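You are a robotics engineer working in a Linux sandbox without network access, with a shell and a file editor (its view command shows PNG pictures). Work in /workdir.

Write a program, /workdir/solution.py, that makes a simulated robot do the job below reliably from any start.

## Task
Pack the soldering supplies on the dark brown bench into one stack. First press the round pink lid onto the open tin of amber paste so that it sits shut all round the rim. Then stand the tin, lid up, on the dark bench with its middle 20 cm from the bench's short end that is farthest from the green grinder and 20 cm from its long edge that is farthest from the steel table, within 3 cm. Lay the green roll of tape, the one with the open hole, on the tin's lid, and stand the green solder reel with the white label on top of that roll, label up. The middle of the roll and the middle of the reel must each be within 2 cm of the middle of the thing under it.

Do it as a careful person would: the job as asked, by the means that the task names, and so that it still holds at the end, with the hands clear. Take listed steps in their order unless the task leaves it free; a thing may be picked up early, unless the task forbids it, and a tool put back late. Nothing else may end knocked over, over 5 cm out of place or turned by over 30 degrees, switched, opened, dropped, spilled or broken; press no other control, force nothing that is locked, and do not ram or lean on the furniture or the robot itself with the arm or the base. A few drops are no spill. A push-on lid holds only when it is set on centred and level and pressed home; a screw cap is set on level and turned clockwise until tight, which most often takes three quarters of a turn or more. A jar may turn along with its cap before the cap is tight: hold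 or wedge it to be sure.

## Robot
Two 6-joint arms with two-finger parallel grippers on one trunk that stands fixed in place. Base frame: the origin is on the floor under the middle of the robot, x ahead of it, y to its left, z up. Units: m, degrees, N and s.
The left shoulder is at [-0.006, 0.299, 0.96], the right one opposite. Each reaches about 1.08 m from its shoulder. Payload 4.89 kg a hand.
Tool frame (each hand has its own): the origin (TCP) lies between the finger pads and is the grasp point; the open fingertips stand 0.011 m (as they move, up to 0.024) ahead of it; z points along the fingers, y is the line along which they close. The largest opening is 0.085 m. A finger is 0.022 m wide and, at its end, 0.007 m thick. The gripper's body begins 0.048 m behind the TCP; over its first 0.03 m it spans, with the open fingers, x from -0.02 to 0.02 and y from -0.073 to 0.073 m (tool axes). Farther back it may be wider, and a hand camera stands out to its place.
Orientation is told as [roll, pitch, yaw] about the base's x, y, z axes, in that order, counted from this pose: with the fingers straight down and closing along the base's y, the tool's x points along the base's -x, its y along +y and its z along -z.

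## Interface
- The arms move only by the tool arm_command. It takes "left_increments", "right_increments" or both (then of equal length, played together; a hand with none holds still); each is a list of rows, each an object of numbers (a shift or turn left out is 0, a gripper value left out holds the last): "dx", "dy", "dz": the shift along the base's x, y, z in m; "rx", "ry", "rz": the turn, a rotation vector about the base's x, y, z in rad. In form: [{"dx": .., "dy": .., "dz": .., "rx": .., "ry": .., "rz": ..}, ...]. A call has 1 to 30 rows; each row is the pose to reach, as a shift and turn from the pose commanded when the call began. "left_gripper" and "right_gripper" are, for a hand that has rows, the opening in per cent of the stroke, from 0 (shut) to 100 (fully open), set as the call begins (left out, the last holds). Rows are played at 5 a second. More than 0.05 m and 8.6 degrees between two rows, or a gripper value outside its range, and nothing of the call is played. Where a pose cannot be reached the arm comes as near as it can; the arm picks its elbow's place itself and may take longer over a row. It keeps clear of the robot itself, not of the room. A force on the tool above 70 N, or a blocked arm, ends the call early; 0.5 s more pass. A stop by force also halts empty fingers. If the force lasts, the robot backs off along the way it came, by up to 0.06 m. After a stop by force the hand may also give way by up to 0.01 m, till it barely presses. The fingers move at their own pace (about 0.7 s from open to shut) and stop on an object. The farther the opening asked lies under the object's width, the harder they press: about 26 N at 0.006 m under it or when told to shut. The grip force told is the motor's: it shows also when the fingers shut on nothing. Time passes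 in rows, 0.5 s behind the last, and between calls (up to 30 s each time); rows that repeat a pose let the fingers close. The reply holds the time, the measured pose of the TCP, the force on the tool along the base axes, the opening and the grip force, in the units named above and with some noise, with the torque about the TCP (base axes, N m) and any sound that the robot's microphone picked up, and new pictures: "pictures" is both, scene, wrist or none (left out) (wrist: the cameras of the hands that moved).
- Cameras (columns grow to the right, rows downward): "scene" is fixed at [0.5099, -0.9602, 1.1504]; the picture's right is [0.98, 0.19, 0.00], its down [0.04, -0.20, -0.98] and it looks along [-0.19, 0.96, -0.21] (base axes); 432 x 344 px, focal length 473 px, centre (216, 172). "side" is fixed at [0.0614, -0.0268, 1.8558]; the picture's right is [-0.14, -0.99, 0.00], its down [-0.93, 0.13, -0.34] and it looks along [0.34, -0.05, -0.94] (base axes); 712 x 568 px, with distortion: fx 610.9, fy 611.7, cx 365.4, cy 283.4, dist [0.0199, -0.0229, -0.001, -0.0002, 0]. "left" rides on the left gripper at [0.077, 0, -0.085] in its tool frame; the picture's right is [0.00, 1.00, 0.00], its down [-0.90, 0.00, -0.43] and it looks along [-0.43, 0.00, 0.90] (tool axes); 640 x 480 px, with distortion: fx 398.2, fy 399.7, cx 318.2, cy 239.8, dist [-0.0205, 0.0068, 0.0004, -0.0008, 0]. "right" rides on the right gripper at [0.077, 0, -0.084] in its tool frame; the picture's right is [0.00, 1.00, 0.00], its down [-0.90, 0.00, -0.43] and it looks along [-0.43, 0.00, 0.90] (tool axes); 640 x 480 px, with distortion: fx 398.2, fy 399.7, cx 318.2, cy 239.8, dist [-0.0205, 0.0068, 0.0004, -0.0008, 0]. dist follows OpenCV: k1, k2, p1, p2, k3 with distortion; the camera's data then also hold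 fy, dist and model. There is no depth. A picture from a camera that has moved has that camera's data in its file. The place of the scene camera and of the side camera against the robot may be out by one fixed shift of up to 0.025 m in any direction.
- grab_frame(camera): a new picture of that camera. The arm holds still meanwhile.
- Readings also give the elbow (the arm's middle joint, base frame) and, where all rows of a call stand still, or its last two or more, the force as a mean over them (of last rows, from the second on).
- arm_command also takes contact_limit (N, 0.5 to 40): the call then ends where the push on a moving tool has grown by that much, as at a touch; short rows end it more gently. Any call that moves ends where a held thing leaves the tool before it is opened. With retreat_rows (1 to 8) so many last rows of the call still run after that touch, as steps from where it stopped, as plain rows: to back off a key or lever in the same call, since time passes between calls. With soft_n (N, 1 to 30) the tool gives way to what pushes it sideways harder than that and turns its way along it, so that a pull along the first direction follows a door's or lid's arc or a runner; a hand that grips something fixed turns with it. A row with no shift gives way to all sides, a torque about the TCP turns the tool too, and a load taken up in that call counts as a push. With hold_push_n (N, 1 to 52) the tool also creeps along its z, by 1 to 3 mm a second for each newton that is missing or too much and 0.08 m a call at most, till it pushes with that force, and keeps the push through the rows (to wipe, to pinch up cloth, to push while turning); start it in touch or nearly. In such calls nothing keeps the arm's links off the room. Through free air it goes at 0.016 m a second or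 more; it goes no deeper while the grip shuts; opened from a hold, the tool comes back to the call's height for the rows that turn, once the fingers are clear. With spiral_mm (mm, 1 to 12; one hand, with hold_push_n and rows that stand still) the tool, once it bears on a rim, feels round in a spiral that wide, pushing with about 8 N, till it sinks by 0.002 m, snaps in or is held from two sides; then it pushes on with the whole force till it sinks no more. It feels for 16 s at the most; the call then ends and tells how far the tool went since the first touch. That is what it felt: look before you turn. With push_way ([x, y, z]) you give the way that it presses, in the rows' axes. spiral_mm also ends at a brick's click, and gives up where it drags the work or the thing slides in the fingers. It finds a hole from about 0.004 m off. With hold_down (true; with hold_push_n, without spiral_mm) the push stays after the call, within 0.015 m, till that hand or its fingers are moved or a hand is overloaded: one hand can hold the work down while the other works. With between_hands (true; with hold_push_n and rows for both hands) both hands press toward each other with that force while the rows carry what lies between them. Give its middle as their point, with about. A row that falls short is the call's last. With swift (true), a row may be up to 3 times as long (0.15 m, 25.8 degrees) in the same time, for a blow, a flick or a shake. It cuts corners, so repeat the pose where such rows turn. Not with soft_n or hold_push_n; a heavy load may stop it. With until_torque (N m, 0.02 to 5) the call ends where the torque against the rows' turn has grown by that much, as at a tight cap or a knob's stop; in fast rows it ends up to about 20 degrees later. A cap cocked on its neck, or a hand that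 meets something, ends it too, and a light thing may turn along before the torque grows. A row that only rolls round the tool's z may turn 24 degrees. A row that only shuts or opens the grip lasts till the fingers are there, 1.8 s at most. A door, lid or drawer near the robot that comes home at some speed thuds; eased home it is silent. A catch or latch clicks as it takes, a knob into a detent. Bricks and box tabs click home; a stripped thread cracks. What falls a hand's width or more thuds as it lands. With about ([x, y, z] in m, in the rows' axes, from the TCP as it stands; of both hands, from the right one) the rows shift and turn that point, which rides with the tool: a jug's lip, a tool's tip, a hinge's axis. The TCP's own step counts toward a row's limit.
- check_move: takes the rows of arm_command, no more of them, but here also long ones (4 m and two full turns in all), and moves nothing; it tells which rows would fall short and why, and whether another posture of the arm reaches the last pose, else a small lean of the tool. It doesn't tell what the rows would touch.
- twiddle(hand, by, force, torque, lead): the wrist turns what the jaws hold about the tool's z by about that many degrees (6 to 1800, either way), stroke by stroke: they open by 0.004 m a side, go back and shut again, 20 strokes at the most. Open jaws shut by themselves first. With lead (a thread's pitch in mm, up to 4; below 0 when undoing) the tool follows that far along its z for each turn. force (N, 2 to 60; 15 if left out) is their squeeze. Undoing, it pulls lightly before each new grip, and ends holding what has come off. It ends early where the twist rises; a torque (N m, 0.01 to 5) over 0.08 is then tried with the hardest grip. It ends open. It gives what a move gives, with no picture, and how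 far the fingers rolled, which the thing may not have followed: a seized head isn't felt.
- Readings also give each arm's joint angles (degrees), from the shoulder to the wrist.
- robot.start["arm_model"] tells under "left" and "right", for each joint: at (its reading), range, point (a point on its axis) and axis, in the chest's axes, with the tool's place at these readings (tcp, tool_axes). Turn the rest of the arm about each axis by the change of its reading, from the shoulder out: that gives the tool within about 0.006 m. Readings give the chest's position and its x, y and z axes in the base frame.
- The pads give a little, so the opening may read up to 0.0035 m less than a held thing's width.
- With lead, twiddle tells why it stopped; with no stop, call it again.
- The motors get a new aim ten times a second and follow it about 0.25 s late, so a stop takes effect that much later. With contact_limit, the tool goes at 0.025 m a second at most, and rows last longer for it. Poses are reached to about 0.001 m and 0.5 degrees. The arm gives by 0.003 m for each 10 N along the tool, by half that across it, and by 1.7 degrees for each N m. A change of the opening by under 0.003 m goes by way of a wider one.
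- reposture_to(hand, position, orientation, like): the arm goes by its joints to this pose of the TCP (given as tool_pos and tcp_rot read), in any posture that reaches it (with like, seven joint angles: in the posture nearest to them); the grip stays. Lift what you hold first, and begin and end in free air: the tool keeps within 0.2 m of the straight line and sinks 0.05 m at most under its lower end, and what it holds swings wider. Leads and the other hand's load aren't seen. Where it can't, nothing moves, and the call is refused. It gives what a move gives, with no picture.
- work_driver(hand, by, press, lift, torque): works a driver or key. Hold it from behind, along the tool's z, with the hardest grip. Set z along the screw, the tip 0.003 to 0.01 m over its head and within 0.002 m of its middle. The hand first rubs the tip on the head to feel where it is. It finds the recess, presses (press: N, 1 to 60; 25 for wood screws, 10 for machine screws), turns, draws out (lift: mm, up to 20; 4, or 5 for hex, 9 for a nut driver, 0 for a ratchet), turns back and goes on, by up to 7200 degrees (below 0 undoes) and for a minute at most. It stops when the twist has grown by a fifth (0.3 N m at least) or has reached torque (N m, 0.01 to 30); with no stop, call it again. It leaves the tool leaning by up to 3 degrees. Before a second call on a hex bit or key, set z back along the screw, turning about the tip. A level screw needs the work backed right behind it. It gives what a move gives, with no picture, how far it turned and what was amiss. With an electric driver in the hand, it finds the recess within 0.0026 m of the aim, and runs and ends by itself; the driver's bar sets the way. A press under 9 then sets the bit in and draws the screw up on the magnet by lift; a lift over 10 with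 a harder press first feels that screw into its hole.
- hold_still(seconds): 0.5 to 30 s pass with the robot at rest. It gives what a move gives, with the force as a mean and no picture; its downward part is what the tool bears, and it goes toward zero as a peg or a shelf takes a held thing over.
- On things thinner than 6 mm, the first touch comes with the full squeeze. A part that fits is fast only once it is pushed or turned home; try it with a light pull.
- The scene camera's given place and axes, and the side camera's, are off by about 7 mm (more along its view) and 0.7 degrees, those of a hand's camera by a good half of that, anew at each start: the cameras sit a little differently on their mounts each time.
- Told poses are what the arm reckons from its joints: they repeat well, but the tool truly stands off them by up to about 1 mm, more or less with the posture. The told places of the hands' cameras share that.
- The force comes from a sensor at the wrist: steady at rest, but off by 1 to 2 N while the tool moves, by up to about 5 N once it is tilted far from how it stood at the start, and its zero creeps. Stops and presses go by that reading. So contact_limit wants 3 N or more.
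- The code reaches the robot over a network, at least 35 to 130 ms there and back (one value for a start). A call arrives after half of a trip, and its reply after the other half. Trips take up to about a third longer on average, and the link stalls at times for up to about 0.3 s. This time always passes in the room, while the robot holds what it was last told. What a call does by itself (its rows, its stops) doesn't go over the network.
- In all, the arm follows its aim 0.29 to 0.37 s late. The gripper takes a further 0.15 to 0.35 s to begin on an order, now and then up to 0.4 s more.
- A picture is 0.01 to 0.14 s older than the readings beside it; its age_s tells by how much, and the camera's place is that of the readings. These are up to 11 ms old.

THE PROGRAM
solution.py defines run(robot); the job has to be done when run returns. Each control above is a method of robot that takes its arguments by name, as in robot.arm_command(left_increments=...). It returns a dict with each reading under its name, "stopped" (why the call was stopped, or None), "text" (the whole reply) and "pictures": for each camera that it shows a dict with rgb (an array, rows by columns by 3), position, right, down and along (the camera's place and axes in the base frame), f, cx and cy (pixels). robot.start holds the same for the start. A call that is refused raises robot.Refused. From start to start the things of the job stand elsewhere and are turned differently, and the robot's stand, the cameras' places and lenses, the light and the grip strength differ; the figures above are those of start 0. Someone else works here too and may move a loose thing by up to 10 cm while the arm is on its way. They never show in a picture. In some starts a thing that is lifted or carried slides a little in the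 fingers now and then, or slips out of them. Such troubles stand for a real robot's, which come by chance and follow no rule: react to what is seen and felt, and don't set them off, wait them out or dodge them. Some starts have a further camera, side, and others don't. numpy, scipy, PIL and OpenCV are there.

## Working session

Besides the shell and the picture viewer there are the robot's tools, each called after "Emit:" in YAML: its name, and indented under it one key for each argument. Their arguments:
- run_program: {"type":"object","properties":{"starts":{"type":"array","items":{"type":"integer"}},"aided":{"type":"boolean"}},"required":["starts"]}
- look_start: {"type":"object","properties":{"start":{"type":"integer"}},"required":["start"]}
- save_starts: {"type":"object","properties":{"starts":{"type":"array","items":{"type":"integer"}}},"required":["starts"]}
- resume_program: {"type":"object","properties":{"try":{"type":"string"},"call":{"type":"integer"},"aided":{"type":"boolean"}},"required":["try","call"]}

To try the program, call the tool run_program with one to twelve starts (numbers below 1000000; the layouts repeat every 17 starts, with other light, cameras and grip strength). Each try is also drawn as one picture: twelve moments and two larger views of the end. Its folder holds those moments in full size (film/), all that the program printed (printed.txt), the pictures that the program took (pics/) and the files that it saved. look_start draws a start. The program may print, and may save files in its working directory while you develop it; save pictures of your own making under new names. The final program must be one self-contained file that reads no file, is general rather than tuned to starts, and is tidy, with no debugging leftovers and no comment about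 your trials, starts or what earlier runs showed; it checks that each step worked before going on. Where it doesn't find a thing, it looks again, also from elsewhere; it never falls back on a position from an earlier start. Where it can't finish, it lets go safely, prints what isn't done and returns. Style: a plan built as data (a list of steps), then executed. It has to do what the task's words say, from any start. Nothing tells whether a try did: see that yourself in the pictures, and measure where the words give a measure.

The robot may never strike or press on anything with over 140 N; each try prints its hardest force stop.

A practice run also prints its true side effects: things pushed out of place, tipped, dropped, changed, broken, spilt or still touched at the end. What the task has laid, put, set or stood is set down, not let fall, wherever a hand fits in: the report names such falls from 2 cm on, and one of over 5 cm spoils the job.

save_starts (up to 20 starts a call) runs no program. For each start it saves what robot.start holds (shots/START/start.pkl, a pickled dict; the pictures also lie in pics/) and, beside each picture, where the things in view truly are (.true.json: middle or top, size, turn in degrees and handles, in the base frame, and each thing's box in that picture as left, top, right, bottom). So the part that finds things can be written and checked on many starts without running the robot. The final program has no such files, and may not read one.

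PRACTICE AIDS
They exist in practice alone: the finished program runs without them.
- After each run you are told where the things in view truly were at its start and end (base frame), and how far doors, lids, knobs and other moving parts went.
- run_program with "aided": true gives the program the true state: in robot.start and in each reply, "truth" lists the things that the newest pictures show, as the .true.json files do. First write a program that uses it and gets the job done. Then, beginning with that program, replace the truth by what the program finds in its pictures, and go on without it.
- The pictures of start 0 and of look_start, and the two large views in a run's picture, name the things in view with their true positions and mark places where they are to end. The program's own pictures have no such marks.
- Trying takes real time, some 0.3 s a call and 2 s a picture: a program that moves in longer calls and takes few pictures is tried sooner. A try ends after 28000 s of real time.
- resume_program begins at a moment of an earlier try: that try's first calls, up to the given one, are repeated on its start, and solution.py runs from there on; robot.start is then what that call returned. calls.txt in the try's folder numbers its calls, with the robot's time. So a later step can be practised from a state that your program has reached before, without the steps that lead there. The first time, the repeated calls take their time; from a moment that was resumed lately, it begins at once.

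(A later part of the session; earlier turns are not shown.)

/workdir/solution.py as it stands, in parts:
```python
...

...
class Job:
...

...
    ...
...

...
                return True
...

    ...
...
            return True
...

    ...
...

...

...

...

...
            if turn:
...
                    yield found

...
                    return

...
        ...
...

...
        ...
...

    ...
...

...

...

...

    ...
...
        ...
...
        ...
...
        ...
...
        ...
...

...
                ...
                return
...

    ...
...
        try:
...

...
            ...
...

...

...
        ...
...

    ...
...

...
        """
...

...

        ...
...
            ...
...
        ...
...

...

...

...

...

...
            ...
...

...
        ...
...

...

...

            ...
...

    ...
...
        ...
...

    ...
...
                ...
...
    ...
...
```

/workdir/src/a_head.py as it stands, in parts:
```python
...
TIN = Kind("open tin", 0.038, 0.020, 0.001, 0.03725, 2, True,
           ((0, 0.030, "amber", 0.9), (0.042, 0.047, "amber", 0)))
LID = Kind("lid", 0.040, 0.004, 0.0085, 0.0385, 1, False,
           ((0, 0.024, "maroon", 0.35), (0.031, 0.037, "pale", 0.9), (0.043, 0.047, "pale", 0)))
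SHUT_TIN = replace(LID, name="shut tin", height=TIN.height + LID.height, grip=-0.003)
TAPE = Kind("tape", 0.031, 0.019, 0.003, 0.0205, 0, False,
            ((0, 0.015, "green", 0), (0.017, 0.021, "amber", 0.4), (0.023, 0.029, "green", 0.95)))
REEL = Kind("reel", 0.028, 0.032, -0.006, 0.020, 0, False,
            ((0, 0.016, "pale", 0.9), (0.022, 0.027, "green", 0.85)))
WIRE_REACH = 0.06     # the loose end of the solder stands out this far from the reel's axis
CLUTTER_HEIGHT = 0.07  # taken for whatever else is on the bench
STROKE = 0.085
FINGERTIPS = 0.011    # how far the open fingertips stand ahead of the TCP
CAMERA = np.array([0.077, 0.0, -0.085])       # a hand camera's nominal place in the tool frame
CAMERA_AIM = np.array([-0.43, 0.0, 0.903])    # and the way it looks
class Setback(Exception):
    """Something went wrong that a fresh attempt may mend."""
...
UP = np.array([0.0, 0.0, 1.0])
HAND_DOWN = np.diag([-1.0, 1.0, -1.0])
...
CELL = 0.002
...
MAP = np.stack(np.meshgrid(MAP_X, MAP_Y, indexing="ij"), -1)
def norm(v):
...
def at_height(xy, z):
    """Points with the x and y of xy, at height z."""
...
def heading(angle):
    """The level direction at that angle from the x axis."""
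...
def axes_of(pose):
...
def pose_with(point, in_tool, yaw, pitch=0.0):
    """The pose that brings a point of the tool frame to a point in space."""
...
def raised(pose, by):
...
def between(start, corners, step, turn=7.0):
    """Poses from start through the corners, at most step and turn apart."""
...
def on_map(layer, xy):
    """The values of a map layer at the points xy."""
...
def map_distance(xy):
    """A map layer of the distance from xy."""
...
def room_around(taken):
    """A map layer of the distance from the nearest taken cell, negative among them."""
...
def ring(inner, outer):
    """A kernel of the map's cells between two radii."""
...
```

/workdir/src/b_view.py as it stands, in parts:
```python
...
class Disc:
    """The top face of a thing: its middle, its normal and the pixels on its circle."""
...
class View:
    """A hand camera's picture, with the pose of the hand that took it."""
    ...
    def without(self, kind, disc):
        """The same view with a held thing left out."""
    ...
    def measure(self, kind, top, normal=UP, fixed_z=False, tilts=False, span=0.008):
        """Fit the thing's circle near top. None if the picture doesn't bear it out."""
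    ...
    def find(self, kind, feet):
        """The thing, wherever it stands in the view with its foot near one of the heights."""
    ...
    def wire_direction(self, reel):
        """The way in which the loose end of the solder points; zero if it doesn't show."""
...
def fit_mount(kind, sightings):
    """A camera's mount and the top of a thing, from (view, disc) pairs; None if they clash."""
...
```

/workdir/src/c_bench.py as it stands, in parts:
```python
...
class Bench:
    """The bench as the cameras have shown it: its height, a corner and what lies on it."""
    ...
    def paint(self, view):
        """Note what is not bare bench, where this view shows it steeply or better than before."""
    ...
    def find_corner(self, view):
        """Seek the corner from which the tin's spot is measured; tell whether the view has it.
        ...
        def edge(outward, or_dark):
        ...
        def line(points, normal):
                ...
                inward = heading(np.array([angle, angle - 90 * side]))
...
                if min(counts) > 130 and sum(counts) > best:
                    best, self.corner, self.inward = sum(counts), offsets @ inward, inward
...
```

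View /workdir/v/clut.png

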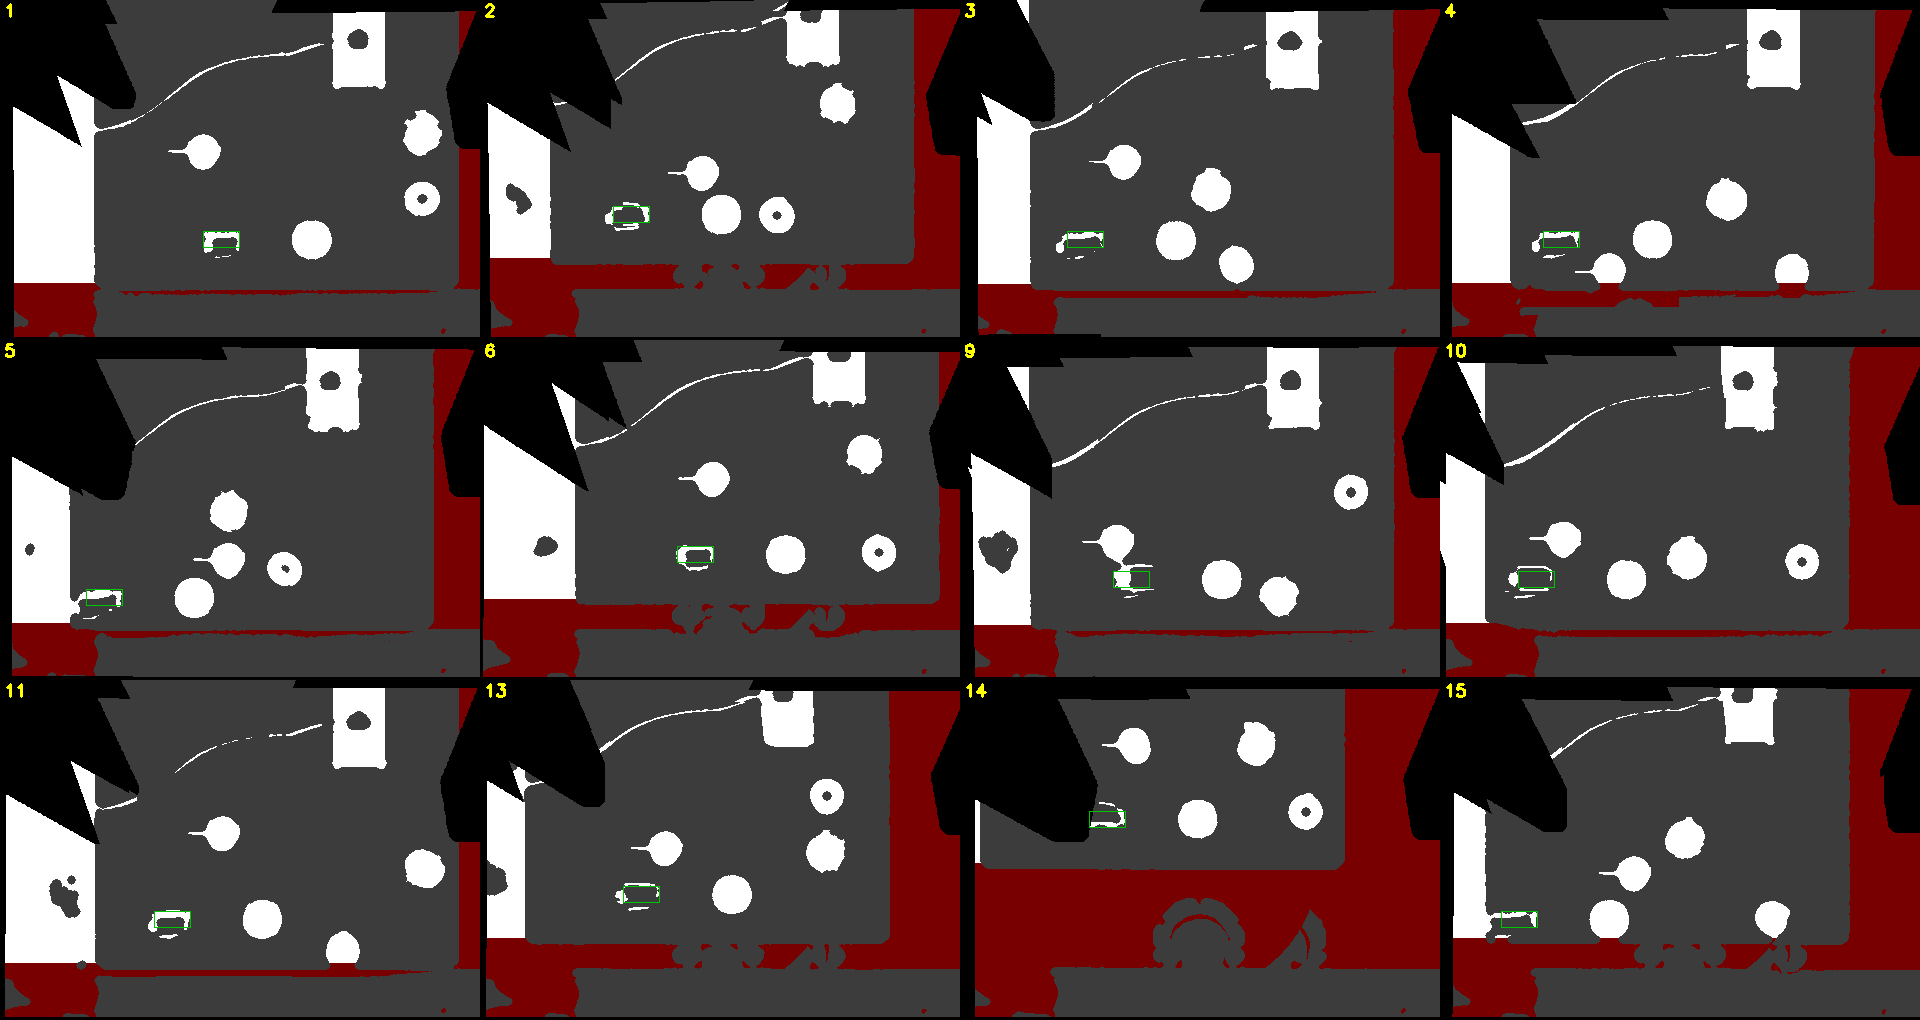

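```bash
cd /workdir; python - <<'EOF'
s=open('src/c_bench.py').read()
old=s[s.index("                counts, offsets = zip(line(end"):s.index("                if min(counts) > 130")]
new='''                across = line(end, inward[0])
                along = line(long_edge[long_edge @ inward[0] > across[1]], inward[1])
                counts, offsets = zip(across, along)
'''
s=s.replace(old,new)
open('src/c_bench.py','w').write(s)
EOF
cat > src/d_arm.py <<'EOF'
# ---------------------------------------------------------------- moving

class Arm:
    """One arm, with its gripper and its camera."""

    def __init__(self, robot, name, readings):
        self.robot, self.name = robot, name
        self.readings = readings  # the newest of each reading, shared by both arms
        self.side = 1 if name == "left" else -1
        self.mount = None         # of the camera, once it is calibrated

    @property
    def pose(self):
        return np.r_[self.readings[f"{self.name}_tool_pos"], self.readings[f"{self.name}_tcp_rot"]]

    @property
    def opening(self):
        return self.readings[f"{self.name}_grip_width"]

    def grips(self, kind):
        """Whether the fingers press on something as wide as the thing."""
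        return (self.readings[f"{self.name}_finger_force"] > 4
                and -0.006 < self.opening - 2 * kind.radius < 0.003)

    def rows(self, poses):
        here = self.pose
        turns = Rotation.from_matrix([axes_of(pose) @ axes_of(here).T for pose in poses])
        steps = np.c_[np.array(poses)[:, :3] - here[:3], turns.as_rotvec()]
        return [dict(zip(("dx", "dy", "dz", "rx", "ry", "rz"), step)) for step in steps.tolist()]

    def command(self, rows, **options):
        reply = self.robot.arm_command(**{f"{self.name}_increments": rows}, **options)
        self.readings.update(reply)
        return reply

    def can_pass(self, *corners):
        """Whether the hand can go from where it is through these poses."""
        poses = between(self.pose, corners, step=0.3, turn=60)
        reply = self.robot.check_move(**{f"{self.name}_increments": self.rows(poses)})
        return "fall short" not in reply["text"]

    def move(self, *corners, step=0.045, **options):
        """Go straight from pose to pose, at most step a row; return the last reply."""
        poses = between(self.pose, corners, step)
        for first in range(0, len(poses), 30):
            reply = self.command(self.rows(poses[first:first + 30]), **options)
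            if reply["stopped"]:
                break
        return reply

    def go(self, *corners, step=0.045, within=0.005, **options):
        """Move through free air and make sure of arriving within that distance."""
        for _ in range(4):
            stopped = self.move(*corners, step=step, **options)["stopped"]
            if stopped:
                raise Setback(f"the {self.name} arm was stopped: {stopped}")
            if norm((self.pose - corners[-1])[:3]) < within:
                return
            corners = corners[-1:]
        if norm((self.pose - corners[-1])[:3]) > max(within, 0.002):
            raise Setback(f"the {self.name} hand did not get where it was sent")

    def feel_down(self, z, force=4.0, step=0.001):
        """Lower the TCP toward height z till it meets that force; return the last reply."""
        pose = self.pose
        return self.move(raised(pose, z - pose[2]), step=step, contact_limit=force)

    def set_opening(self, width):
        percent = float(np.clip(100 * width / STROKE, 0, 100))
        return self.command([{"dz": 0.0}] * 4, **{f"{self.name}_gripper": percent})

    def view(self, bench_z):
        reply = self.robot.grab_frame(camera=self.name)
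        self.readings.update(reply)
        return View(reply["pictures"][self.name], self.pose, self.opening, bench_z, self.mount)


@dataclass
class Load:
    """A thing in the hand: its top, its normal and the way its wire points, in the tool frame."""
    kind: Kind
    top: np.ndarray
    normal: np.ndarray
    wire: np.ndarray

    def disc(self, pose):
        """Where the thing is with the hand at that pose."""
        return Disc(pose[:3] + axes_of(pose) @ self.top, axes_of(pose) @ self.normal)

    def pose_for(self, foot, yaw):
        """The pose of the hand that has the thing level, with the middle of its foot there."""
        axes = axes_of(np.r_[foot, 0, 0, yaw])
        righting, _ = Rotation.align_vectors([UP], [axes @ self.normal])
        axes = righting.as_matrix() @ axes
        return np.r_[foot + self.kind.height * UP - axes @ self.top,
                     Rotation.from_matrix(axes @ HAND_DOWN).as_euler("xyz", degrees=True)]


EOF
cat > src/e_job.py <<'EOF'
# ---------------------------------------------------------------- the work

TRAVEL_HEIGHT = 0.11   # of an empty hand's TCP over the bench, at the least
CARRY_HEIGHT = 0.04    # of a carried thing's foot: over the other supplies, yet no long fall
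CARRY_STEP = 0.02
YAWS = np.arange(-120, 121, 5)  # that the wrists allow anywhere over the bench
MIDDLE = np.array([0.45, 0.0])  # where both hands reach well
LOOKOUTS = ((0.42, 0.2), (0.62, 0.2), (0.62, -0.12), (0.42, -0.12))  # y toward the arm's side

# Views that calibrate a camera: the thing's top in the tool frame, and the hand's yaw and pitch.
CALIBRATION_VIEWS = (((0.02, 0, 0.20), 0, 0), ((0, 0.07, 0.18), -80, 0), ((0.02, 0, 0.10), -80, 0),
                     ((0, 0, 0.12), 0, 20), ((0.02, 0, 0.10), 90, 0), ((0, -0.07, 0.18), 90, 0))


class Job:
    """What is known of the things, and the skills that the plan's steps are made of."""

    def __init__(self, robot):
        readings = dict(robot.start)
        self.arm, self.idle = Arm(robot, "right", readings), Arm(robot, "left", readings)
        self.bench = Bench()
        self.places = dict.fromkeys((TIN, LID, TAPE, REEL))  # where each was last seen, or None
        self.wire = np.zeros(2)  # the way in which the reel's loose end points
        self.load = None
        self.spot = None

    # ------------------------------------------------------------ arms

    def over_the_top(self, pose):
        """Corners of a way to the pose that first rises clear of all that is on the bench."""
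        here = self.arm.pose
        short = self.bench.z + TRAVEL_HEIGHT - here[2]
        return [raised(here, short), pose] if short > 0.003 else [pose]

    def travel(self, poses):
        """Take the empty hand to the first of the poses that it can reach, if any."""
        for pose in poses:
            pose = raised(pose, max(0.0, self.bench.z + TRAVEL_HEIGHT - pose[2]))
            if self.arm.can_pass(*self.over_the_top(pose)):
                self.arm.go(*self.over_the_top(pose))
                return True
        return False

    def park(self):
        self.arm.go(*self.over_the_top(np.r_[0.45, 0.45 * self.arm.side, 1.3, 0, 0, 0]))

    def change_arms(self):
        self.park()
        self.arm, self.idle = self.idle, self.arm

    def reaches(self, xy):
        return any(self.arm.can_pass(*self.over_the_top(pose), raised(pose, -0.095))
                   for pose in (np.r_[xy, self.bench.z + TRAVEL_HEIGHT, 0, 0, yaw]
                                for yaw in (0, -60 * self.arm.side, 60 * self.arm.side)))

    def take_arm_for(self, *places):
        """Make an arm that reaches all the places the working one; tell whether there is one."""
        if all(map(self.reaches, places)):
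            return True
        self.change_arms()
        return all(map(self.reaches, places))

    # ------------------------------------------------------------ looking

    def level(self, kind):
        """How high the thing's foot is over the bench."""
        return self.places[kind].top[2] - kind.height - self.bench.z

    def note_shut(self, shut):
        """Go on with the lid and the tin as one thing, or as two."""
        if shut and LID in self.places:
            self.places[SHUT_TIN] = self.places.pop(LID)
            del self.places[TIN]
        elif not shut and SHUT_TIN in self.places:
            self.places.update({LID: self.places.pop(SHUT_TIN), TIN: None})

    def look(self, kinds=None, view=None):
        """Take a picture and note where it shows the things; return those it shows."""
        view = view or self.arm.view(self.bench.z)
        feet = (0, SHUT_TIN.height, SHUT_TIN.height + TAPE.height)
        if not self.bench.z_seen:
            feet = (0, -0.05, 0.05, -0.1)
        found = {kind: view.find(kind, self.bench.z + np.array(feet))
                 for kind in kinds or self.places}
        found = {kind: disc for kind, disc in found.items() if disc}
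        self.places.update(found)
        if found and not self.bench.z_seen:
            self.bench.z += float(np.median([self.level(kind) for kind in found]))
            self.bench.z_seen = True
        if REEL in found and not self.load:
            self.wire = view.wire_direction(found[REEL])
        if not self.load:
            self.bench.paint(view)
        self.view = view
        return found

    def look_down_on(self, xy, distance=0.28):
        """Look at a place from as straight above as the arm allows."""
        point = at_height(xy, self.bench.z)
        poses = (pose_with(point, CAMERA + distance * share * CAMERA_AIM, yaw, pitch)
                 for share in (1, 0.85, 0.7) for pitch in (25, 10, 0)
                 for yaw in (0, -60 * self.arm.side))
        return self.look() if self.travel(poses) else None

    def sweep(self):
        """Look over the whole bench, then again with the other hand; yield each finding."""
        for turn in range(2):
            if turn:
                self.change_arms()
            for x, y in LOOKOUTS:
                found = self.look_down_on((x, y * self.arm.side), 0.55)
                if found is not None:
                    yield found

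    def survey(self):
        """Clear the idle arm away, and look till the bench and all the things are known."""
        self.arm, self.idle = self.idle, self.arm
        self.change_arms()
        for count, _ in enumerate(self.sweep(), 1):
            if self.bench.corner is None and self.bench.z_seen:
                self.bench.find_corner(self.view)
            if count >= len(LOOKOUTS) and self.bench.corner is not None:
                if all(self.places.values()):
                    return

    def locate(self, kind):
        """Look closely at a thing where it was last seen, and search for it if it is gone."""
        if self.places[kind] and kind in (self.look_down_on(self.places[kind].xy) or ()):
            return self.places[kind]
        for found in self.sweep():
            if kind in found:
                self.look_down_on(found[kind].xy)
                return self.places[kind]
        self.places[kind] = None
        raise Setback(f"the {kind.name} is nowhere to be seen")

    def calibrate(self, kind):
        """Find how the camera truly sits on the hand, from views all round one thing."""
        top, sightings = self.places[kind].top, []
        for in_tool, yaw, pitch in CALIBRATION_VIEWS:
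            if self.travel(pose_with(top, in_tool, yaw * share, pitch * share) for share in (1, 0.6)):
                view = self.arm.view(self.bench.z)
                disc = view.find(kind, [top[2] - kind.height])
                if disc and norm(disc.xy - top[:2]) < 0.025:
                    sightings.append((view, disc))
        fit = fit_mount(kind, sightings) if len(sightings) >= 4 else None
        if fit is None:
            raise Setback(f"the views of the {kind.name} do not agree")
        self.arm.mount, self.places[kind].top = fit
        if self.idle.mount is None and abs(self.level(kind)) < 0.015:
            self.bench.z += self.level(kind)

    # ------------------------------------------------------------ room to work

    def heights(self, *ignored):
        """A map layer of how high things stand on the bench, leaving out the ignored ones."""
        unknown = self.bench.clutter & self.bench.surface
        layer = np.zeros(unknown.shape)
        for kind, disc in self.places.items():
            if not disc:
                continue
            taken = map_distance(disc.xy) - kind.radius
            if kind is REEL:
                for reach in np.arange(REEL.radius, WIRE_REACH + CELL, CELL):
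                    taken = np.minimum(taken, map_distance(disc.xy + reach * self.wire) - 0.001)
            unknown &= taken > 0.009
            if kind not in ignored:
                layer[taken < 0.001] = np.maximum(layer[taken < 0.001], disc.top[2] - self.bench.z)
        unknown = cv2.morphologyEx(unknown.astype(np.uint8), cv2.MORPH_CLOSE, ring(0, 0.025))
        return np.where(unknown & (layer == 0), CLUTTER_HEIGHT, layer)

    def yaws_by_room(self, kind, foot, ignored, wire=np.zeros(2)):
        """The hand's yaws for a thing with its foot there, those with most room around first."""
        heights = self.heights(*ignored) + self.bench.z
        tcp = foot[2] + kind.height + kind.grip
        gap = min(STROKE / 2, kind.radius + 0.008)
        # Parts of the hand: their extent along its heading and across, and their lowest point.
        parts = (((-0.011, 0.011), (gap, gap + 0.011), tcp - 0.018),
                 ((-0.016, 0.016), (gap, gap + 0.028), tcp + 0.018),
                 ((-0.1, -0.055), (0, 0.025), tcp + 0.055))
        room = np.full(len(YAWS), 0.025)
        ahead, left = heading(YAWS)[:, None], heading(YAWS + 90)[:, None]
        for along, across, lowest in parts:
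            a, b = np.array([(a, side * b) for a in np.linspace(*along, 5)
                             for b in np.linspace(*across, 4) for side in (-1, 1)]).T[..., None]
            layer = room_around(heights > max(lowest, self.bench.z + 0.001))
            room = np.minimum(room, on_map(layer, foot[:2] + a * ahead + b * left).min(1))
        if wire.any():
            room = np.minimum(room, gap * abs(ahead[:, 0] @ wire) - 0.011)
        return YAWS[np.argsort(-room + 2e-5 * abs(YAWS))]

    def free_place(self, kind, near):
        """A bare place for a thing, not far from near and away from the tin's spot."""
        taken = (self.heights(kind) > 0) | ~self.bench.surface | (self.bench.slant > 1)
        if self.spot is not None:
            taken |= map_distance(self.spot) < SHUT_TIN.radius
        room = np.minimum(room_around(taken), kind.radius + 0.045)
        worth = 10 * room - map_distance(near) - 2 * np.maximum(map_distance(MIDDLE) - 0.15, 0)
        return MAP[np.unravel_index(worth.argmax(), worth.shape)]

    def in_the_way(self, kind, foot):
        """The other things that take up the room which a thing needs with its foot there."""
        return [other for other, disc in self.places.items()
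                if disc and other is not kind and disc.top[2] > foot[2] + 0.008 * (foot[2] > self.bench.z + 0.01)
                and norm(disc.xy - foot[:2]) < kind.radius + other.radius + 0.006]

    # ------------------------------------------------------------ picking up

    def pick_up(self, kind):
        """Grip a thing from above, where it was last seen, and lift it."""
        arm, disc = self.arm, self.places[kind]
        wire = self.wire * (kind is REEL)
        yaws = self.yaws_by_room(kind, disc.top - kind.height * UP, [kind], wire)
        grips = (np.r_[disc.top + kind.grip * UP, 0, 0, yaw] for yaw in yaws[:20])
        grip = next((pose for pose in grips
                     if arm.can_pass(*self.over_the_top(raised(pose, 0.1)), pose)), None)
        if grip is None:
            raise Setback(f"the {arm.name} hand cannot get at the {kind.name}")
        arm.go(*self.over_the_top(raised(grip, 0.1)))
        arm.set_opening(2 * kind.radius + 0.016)
        seen = self.look([kind]).get(kind)
        if not seen or norm(seen.xy - disc.xy) > 0.01:
            raise Setback(f"the {kind.name} is not where it was")
        grip[:3] = seen.top + kind.grip * UP
        arm.go(raised(grip, 0.03), step=0.02, within=0.0005)
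        self.straddle(kind, grip[2])
        seen = arm.view(self.bench.z).measure(kind, seen.top, seen.normal, tilts=True)
        if not seen or norm(seen.xy - arm.pose[:2]) > 0.008:
            raise Setback(f"the {kind.name} is not between the fingers")
        pose = arm.pose
        arm.set_opening(2 * kind.radius - 0.009)
        if not arm.grips(kind):
            raise Setback(f"the fingers missed the {kind.name}")
        self.load = Load(kind, (seen.top - pose[:3]) @ axes_of(pose) * [1, 0, 1],
                         seen.normal @ axes_of(pose), np.r_[wire, 0] @ axes_of(pose))
        self.bench.clutter &= map_distance(seen.xy) > kind.radius + 0.009
        self.haul(raised(arm.pose, 0.012), step=0.004)

    def straddle(self, kind, z):
        """Lower the open fingers beside a thing till the TCP is at z."""
        arm = self.arm
        flat = z - FINGERTIPS < self.bench.z + 0.006
        if not arm.feel_down(z + 0.008, step=0.004)["stopped"]:
            touched = arm.feel_down(z - 0.007 if flat else z)["stopped"]
            # A thing this flat is gripped with the fingertips just off the bench.
            if touched and arm.pose[2] < z + 0.002:
                arm.move(raised(arm.pose, 0.0015))
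                return
            if not touched and not flat:
                return
        raise Setback(f"the fingers met something on the way down to the {kind.name}")

    # ------------------------------------------------------------ carrying

    def haul(self, *corners, step=CARRY_STEP, within=0.003):
        """Move with the load, and notice if it is lost."""
        try:
            self.arm.go(*corners, step=step, within=within)
        finally:
            self.check_grip()

    def check_grip(self):
        kind = self.load.kind
        if not self.arm.grips(kind):
            self.places[kind], self.load = self.load.disc(self.arm.pose), None
            raise Setback(f"the {kind.name} slipped out of the fingers")

    def route(self, pose):
        """Corners of a way for the load to the pose: low, but over all that stands between."""
        here, kind = self.arm.pose, self.load.kind
        heights = cv2.dilate(self.heights(kind), ring(0, 0.066))
        poses = np.array([here] + between(here, [pose], CARRY_STEP))
        needed = np.maximum(on_map(heights, poses) + 0.008, CARRY_HEIGHT)
        needed = ndimage.maximum_filter1d(needed, 3) + self.bench.z + kind.height + self.load.top[2]
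        poses[:, 2] = np.maximum(poses[:, 2], needed)
        return [*poses, raised(pose, max(0.0, needed[-1] - pose[2]))]

    def check_load(self):
        """See how the thing sits in the fingers now; return the view without it."""
        view, load = self.arm.view(self.bench.z), self.load
        pose = self.arm.pose
        expected = load.disc(pose)
        self.check_grip()
        seen = view.measure(load.kind, expected.top, expected.normal, tilts=True)
        seen = seen or view.find(load.kind, [expected.top[2] - load.kind.height])
        if not seen or norm(seen.top - expected.top) > 0.025:
            raise Setback(f"the {load.kind.name} cannot be made out in the fingers")
        load.top, load.normal = (seen.top - pose[:3]) @ axes_of(pose), seen.normal @ axes_of(pose)
        if load.normal[2] > -math.cos(math.radians(20)):
            raise Setback(f"the {load.kind.name} hangs askew in the fingers")
        return view.without(load.kind, seen)

    # ------------------------------------------------------------ putting down

    def bring_over(self, foot, base=None):
        """Bring the load level and just over a point of the bench, or over the base thing.

        The hand stops first with its camera over that point, to see what is there now.
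        """
        load = self.load
        gap = max(0.02, self.bench.z + CARRY_HEIGHT - foot[2])

        def lookout(yaw):
            return load.pose_for(foot + np.r_[CAMERA[0] * heading(yaw), gap], yaw)

        held_at = self.arm.pose[5]
        yaws = self.yaws_by_room(load.kind, foot, [load.kind])
        yaw = next((yaw for yaw in yaws[:20]
                    if self.arm.can_pass(lookout(yaw), load.pose_for(foot, yaw))), None)
        if yaw is None:
            raise Setback(f"the hand cannot bring the {load.kind.name} to its place")
        for _ in range(3):
            self.haul(*self.route(lookout(yaw)))
            found = self.look([kind for kind in self.places if kind is not load.kind],
                              self.check_load())
            if base and base not in found:
                raise Setback(f"the {base.name} is not where it was")
            earlier, foot = foot, found[base].top if base else foot
            if norm(foot - earlier) < 0.012:
                break
        if self.in_the_way(load.kind, foot):
            raise Setback(f"there is no room for the {load.kind.name}")
        # A loose end draws the thing's middle its way, so the body goes a little the other way.
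        foot = foot - 0.004 * at_height(axes_of(self.arm.pose) @ load.wire, 0)
        self.haul(load.pose_for(foot + gap * UP, yaw), load.pose_for(foot + 0.008 * UP, yaw))
        self.check_load()
        self.haul(load.pose_for(foot + 0.006 * UP, yaw), step=0.003, within=0.0003)
        return foot

    def touch_down(self):
        """Lower the load till it rests on something; return the height of its top."""
        arm = self.arm
        below = self.load.disc(arm.pose).top[2] - self.bench.z
        arm.feel_down(arm.pose[2] - below, step=0.001)
        self.check_grip()
        return self.load.disc(arm.pose).top[2]

    def let_go(self):
        """Open the fingers where they are and rise."""
        if self.load:
            kind = self.load.kind
            self.places[kind], self.load = self.load.disc(self.arm.pose), None
            self.arm.set_opening(2 * kind.radius + 0.016)
        here = self.arm.pose
        if here[2] < self.bench.z + TRAVEL_HEIGHT:
            self.arm.set_opening(self.arm.opening + 0.012 * (self.arm.opening > 0.07))
            self.arm.move(raised(here, 0.02), step=0.005)
            self.arm.move(raised(here, 0.1), step=0.03)
        if self.arm.opening < STROKE - 0.002:
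            self.arm.set_opening(STROKE)

    def put_on_bench(self):
        """Set the load down on the bare bench under it. That also tells if the lid is on."""
        kind, top = self.load.kind, self.touch_down()
        self.let_go()
        if kind in (LID, SHUT_TIN):
            self.note_shut(top - self.bench.z > TIN.height)

    def set_aside(self, kind, near):
        if not self.take_arm_for(self.places[kind].xy):
            raise Setback(f"no hand reaches the {kind.name}")
        self.make_ready(kind)
        place = self.free_place(kind, near)
        self.pick_up(kind)
        self.bring_over(at_height(place, self.bench.z))
        self.put_on_bench()

    def recover(self):
        """Get the hand empty and clear after a setback, with a held thing set down safely."""
        if self.load:
            try:
                place = self.free_place(self.load.kind, self.arm.pose)
                here = self.arm.pose
                self.haul(*self.route(np.r_[place, self.bench.z, here[3:]]))
            except Setback as setback:
                print(f"Setback: {setback}")
        if self.load:
            self.put_on_bench()
        self.let_go()

    def make_ready(self, kind, standing=None):
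        """Have the working hand's camera calibrated and the thing freshly in sight."""
        if self.arm.mount is None:
            standing = standing or kind
            self.locate(standing)
            self.calibrate(standing)
        self.locate(kind)
        if self.arm.mount is None:
            raise Setback(f"only the other hand found the {kind.name}")

    def fetch(self, kind, base=None):
        """Pick up a thing and bring it just over the base thing, or over the tin's spot."""
        for thing in filter(None, (base, kind)):
            if not self.places[thing]:
                self.locate(thing)

        def foot():
            return self.places[base].top if base else at_height(self.spot, self.bench.z)

        for other in self.in_the_way(kind, foot()) + self.in_the_way(kind, self.places[kind].top):
            self.set_aside(other, self.places[other].xy)
        if not self.take_arm_for(self.places[kind].xy, foot()[:2]):
            self.set_aside(kind, MIDDLE)
            raise Setback(f"the {kind.name} had to be passed from hand to hand")
        if base and self.arm.mount is not None and base is TIN:
            self.locate(base)
        self.make_ready(kind, base if base is TIN else None)
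        self.pick_up(kind)
        return self.bring_over(foot(), base)

    # ------------------------------------------------------------ the steps and their checks

    def press_on(self, thing, onto):
        """Set the lid on the tin and press till it snaps: in the grip, else with shut fingers."""
        arm = self.arm
        self.fetch(thing, onto)
        arm = self.arm
        self.touch_down()
        snapped = "snap" in arm.feel_down(arm.pose[2] - 0.008, force=20, step=0.0005)["text"]
        self.let_go()
        if not snapped:
            lid = self.locate(thing)
            if abs(self.level(thing) - onto.height) < 0.006:
                arm.set_opening(0)
                self.travel([np.r_[lid.top + 0.1 * UP, 0, 0, arm.pose[5]]])
                arm.go(np.r_[lid.top + 0.032 * UP, 0, 0, arm.pose[5]], step=0.02, within=0.0005)
                snapped = "snap" in arm.feel_down(lid.top[2] + 0.01, force=25)["text"]
                self.let_go()
        self.note_shut(snapped)
        if not snapped:
            raise Setback("the lid did not snap shut")

    def is_shut(self, thing, onto):
        return SHUT_TIN in self.places

    def stand_on_spot(self, thing, from_edges):
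        """Stand a thing at those distances from the bench's short end and its long edge."""
        if self.spot is None:
            if not any(self.arm.mount is not None and self.bench.find_corner(self.view)
                       for _ in self.sweep()):
                if self.bench.corner is None:
                    raise Setback("the bench's corner is nowhere to be seen")
            self.spot = self.bench.corner + np.array(from_edges) @ self.bench.inward
        self.fetch(thing)
        self.put_on_bench()
        self.inspect()

    def is_on_spot(self, thing, from_edges):
        disc = self.places.get(thing)
        return bool(disc and self.spot is not None and norm(disc.xy - self.spot) < 0.015
                    and abs(self.level(thing)) < 0.006)

    def lay_on(self, thing, onto):
        self.fetch(thing, onto)
        self.touch_down()
        self.let_go()
        self.inspect()

    def lies_on(self, thing, onto):
        upper, lower = self.places.get(thing), self.places.get(onto)
        return bool(upper and lower and norm(upper.xy - lower.xy) < 0.01 and upper.tilt < 5
                    and abs(upper.top[2] - thing.height - lower.top[2]) < 0.006)

    def inspect(self):
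        """Look at the stack afresh, and forget the place of what is no longer in it."""
        found = self.look_down_on(self.spot)
        if found is None:
            raise Setback("the hand cannot get a view of the stack")
        stack = [kind for kind in (SHUT_TIN, TAPE, REEL) if kind in self.places]
        for upper, lower in zip(stack[:0:-1], stack[-2::-1]):
            foot = sum(kind.height for kind in stack[:stack.index(upper)])
            if upper in found and lower not in found and abs(self.level(upper) - foot) < 0.006:
                # What is covered is measured by its rim, or else known by what it holds up.
                top = at_height(found[upper].xy, self.bench.z + foot)
                earlier = self.places[lower]
                seen = self.view.measure(lower, top, fixed_z=True) if lower is SHUT_TIN else None
                still = earlier and norm(earlier.top - top) < 0.015
                found[lower] = self.places[lower] = seen or (earlier if still else Disc(top, UP))
        for kind in stack:
            disc = self.places[kind]
            if kind not in found and disc and norm(disc.xy - self.spot) < 0.05:
                self.places[kind] = None


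EOF
cat > src/f_plan.py <<'EOF'
# ---------------------------------------------------------------- the plan

@dataclass(frozen=True)
class Step:
    words: str
    action: Callable
    check: Callable
    thing: Kind
    where: object  # the thing under it, or its distances from the short end and the long edge


PLAN = [
    Step("press the lid onto the tin", Job.press_on, Job.is_shut, LID, TIN),
    Step("stand the tin on its spot", Job.stand_on_spot, Job.is_on_spot, SHUT_TIN, (0.20, 0.20)),
    Step("lay the tape on the lid", Job.lay_on, Job.lies_on, TAPE, SHUT_TIN),
    Step("stand the reel on the tape", Job.lay_on, Job.lies_on, REEL, TAPE),
]
ATTEMPTS = 10  # at each step


def open_steps(job):
    """The steps from the first one whose check fails."""
    done = [step.check(job, step.thing, step.where) for step in PLAN] + [False]
    return PLAN[done.index(False):]


def attempt(robot, action, *arguments):
    """Carry out an action; tell whether it went through without a setback."""
    try:
        action(*arguments)
        return True
    except (Setback, robot.Refused) as setback:
        print(f"Setback: {setback}")
        return False


def run(robot):
    job, attempts = Job(robot), Counter()
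    try:
        attempt(robot, job.survey)
        while open_steps(job) and attempts[open_steps(job)[0]] < ATTEMPTS:
            step = open_steps(job)[0]
            attempts[step] += 1
            print(f"Step: {step.words}")
            if not attempt(robot, step.action, job, step.thing, step.where):
                attempt(robot, job.recover)
    finally:
        if job.load:
            attempt(robot, job.recover)
        attempt(robot, job.park)
    for step in open_steps(job):
        print(f"Not done: {step.words}")
    if not open_steps(job):
        print("The stack is done.")
EOF
cat > dbg.py <<'EOF'


# ======== development only
import pickle, traceback, time as _time
_LOG=[]; _TR={}; _NAME={'open tin':'flux tin','lid':'flux tin lid','shut tin':'flux tin lid','tape':'insulating tape','reel':'solder reel'}
_F=open('trace.txt','w')
def _p(*a): print(*a,file=_F,flush=True)
def _mm(v): return (np.asarray(v)*1000).round(1).tolist()
def _true(kind):
    t=_TR.get(_NAME[kind.name])
    if not t: return None
    c=np.r_[t['centre'][:2],t['foot_top_z'][1]]
    if kind.name=='reel': c[:2]-=0.016*heading(t['yaw'])
    return c
def _note(r):
    for t in r.get('truth') or []: _TR[t['name']]=t
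_view=Arm.view
def view(self,z):
    v=_view(self,z); _note(self.readings)
    _p('  pic',len(_LOG),self.name,self.pose.round(3).tolist())
    pic=dict(self.readings['pictures'][self.name]); pic['rgb']=cv2.imencode('.png',np.asarray(pic['rgb']))[1]
    _LOG.append(dict(pic=pic,pose=self.pose,opening=self.opening,z=z,mount=self.mount,truth=dict(_TR)))
    return v
Arm.view=view
_cmd=Arm.command
def command(self,rows,**o):
    r=_cmd(self,rows,**o)
    extra=[x[:110] for x in r['text'].split('\n') if 'heard' in x or 'reach' in x or 'short' in x]
    _p('    t',r['time'],len(rows),o,np.round(self.pose,4).tolist(),'F',r[self.name+'_force'],'w',self.opening,r[self.name+'_finger_force'],(r['stopped'] or '')[:60],extra or '')
    return r
Arm.command=command
_can=Arm.can_pass
def can_pass(self,*c):
    ok=_can(self,*c)
    if not ok: _p('    cannot',self.name,np.round(c[-1],3).tolist())
    return ok
Arm.can_pass=can_pass
_look=Job.look
def look(self,*a,**k):
    t=_time.process_time(); f=_look(self,*a,**k)
    _p('   saw',{k.name:(_mm(d.top),round(d.tilt),None if _true(k) is None else _mm(d.top-_true(k))) for k,d in f.items()},'bench',round(self.bench.z,4),round(_time.process_time()-t,1))
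    return f
Job.look=look
_cl=Job.check_load
def check_load(self):
    v=_cl(self); _p('   load',_mm(self.load.top),np.degrees(self.load.normal[:2]).round(1).tolist()); return v
Job.check_load=check_load
for _n in ('pick_up','bring_over','touch_down','let_go','recover','set_aside','calibrate','locate','inspect','change_arms','straddle'):
    def _w(f,n):
        def g(self,*a,**k):
            _p(n,[getattr(x,'name',None) or np.round(x,4).tolist() for x in a if x is not None]); r=f(self,*a,**k)
            if n=='pick_up': _p('   load',_mm(self.load.top),np.degrees(self.load.normal[:2]).round(1).tolist())
            if n=='calibrate': _p('   mount',_mm(self.arm.mount),'bench',self.bench.z)
            return r
        return g
    setattr(Job,_n,_w(getattr(Job,_n),_n))
_run=run
import builtins
def print(*a,**k):
    if 'file' in k: return builtins.print(*a,**k)
    builtins.print('##',*a,file=_F,flush=True)
    if not str(a[0]).startswith('Step'): builtins.print(str(a[0])[:110])
def run(robot):
    try: _run(robot)
    finally: pickle.dump(_LOG,open('log.pkl','wb'))
EOF
cat > build.sh <<'EOF'
#!/bin/sh
cd /workdir; cat src/a_head.py src/b_view.py src/c_bench.py src/d_arm.py src/e_job.py src/f_plan.py > solution.py
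for f in "$@"; do cat $f >> solution.py; done
python -c "compile(open('solution.py').read(),'s','exec')"
EOF
chmod +x build.sh; ./build.sh dbg.py; wc solution.py; python t7.py | cut -c1-80 | tail -3
```

```text
 1141  5983 52926 solution.py
13 [[4.0, -0.0], [5.0, 2.0], [1.0, 1.0], [1.0, 1.0]] [-0.2  0.4 -0.4] [91, 89] 0
14 [[-3.0, 9.0], None, [1.0, -1.0], [1.0, 1.0]] [ 0.1  0.1 -0.4] [] 0.03 0.03 0.
15 [[-5.0, 8.0], [0.0, 8.0], [-1.0, 1.0], [1.0, 1.0]] [-0.3 -0.  -0.3] [91, 90] 
```

Emit:
run_program:
  starts: [1]
  aided: true

```text
start 1: the program ran to its end; ended at 206 s after 174 calls; force stops 0; side effects: none; picture: runs/012_start1/film.png
truly, at the start (base frame, m): flux tin middle [0.509, -0.321, 0.85], turned 73.0 degrees; side bench top [0.4, -0.07, 0.84], turned 90.0 degrees; insulating tape middle [0.382, -0.323, 0.849], turned 175.0 degrees; flux tin lid middle [0.3, -0.105, 0.842], turned 90.0 degrees; solder reel middle [0.468, 0.129, 0.856], turned 90.0 degrees; power supply plug middle [0.67, -0.2, 0.88], turned -180.0 degrees; power supply cord middle [0.587, 0.177, 0.852]; tape measure middle [0.3, 0.075, 0.873], turned 90.0 degrees; soldering station plug middle [0.81, -0.2, 0.88], turned -180.0 degrees
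truly, at the end (base frame, m): flux tin middle [0.398, -0.199, 0.85], turned 103.0 degrees; side bench top [0.4, -0.07, 0.84], turned 90.0 degrees; insulating tape middle [0.398, -0.198, 0.873], turned 175.0 degrees; flux tin lid middle [0.398, -0.199, 0.862], turned 120.0 degrees; solder reel middle [0.386, -0.197, 0.899], turned 175.0 degrees
The stack is done.
```

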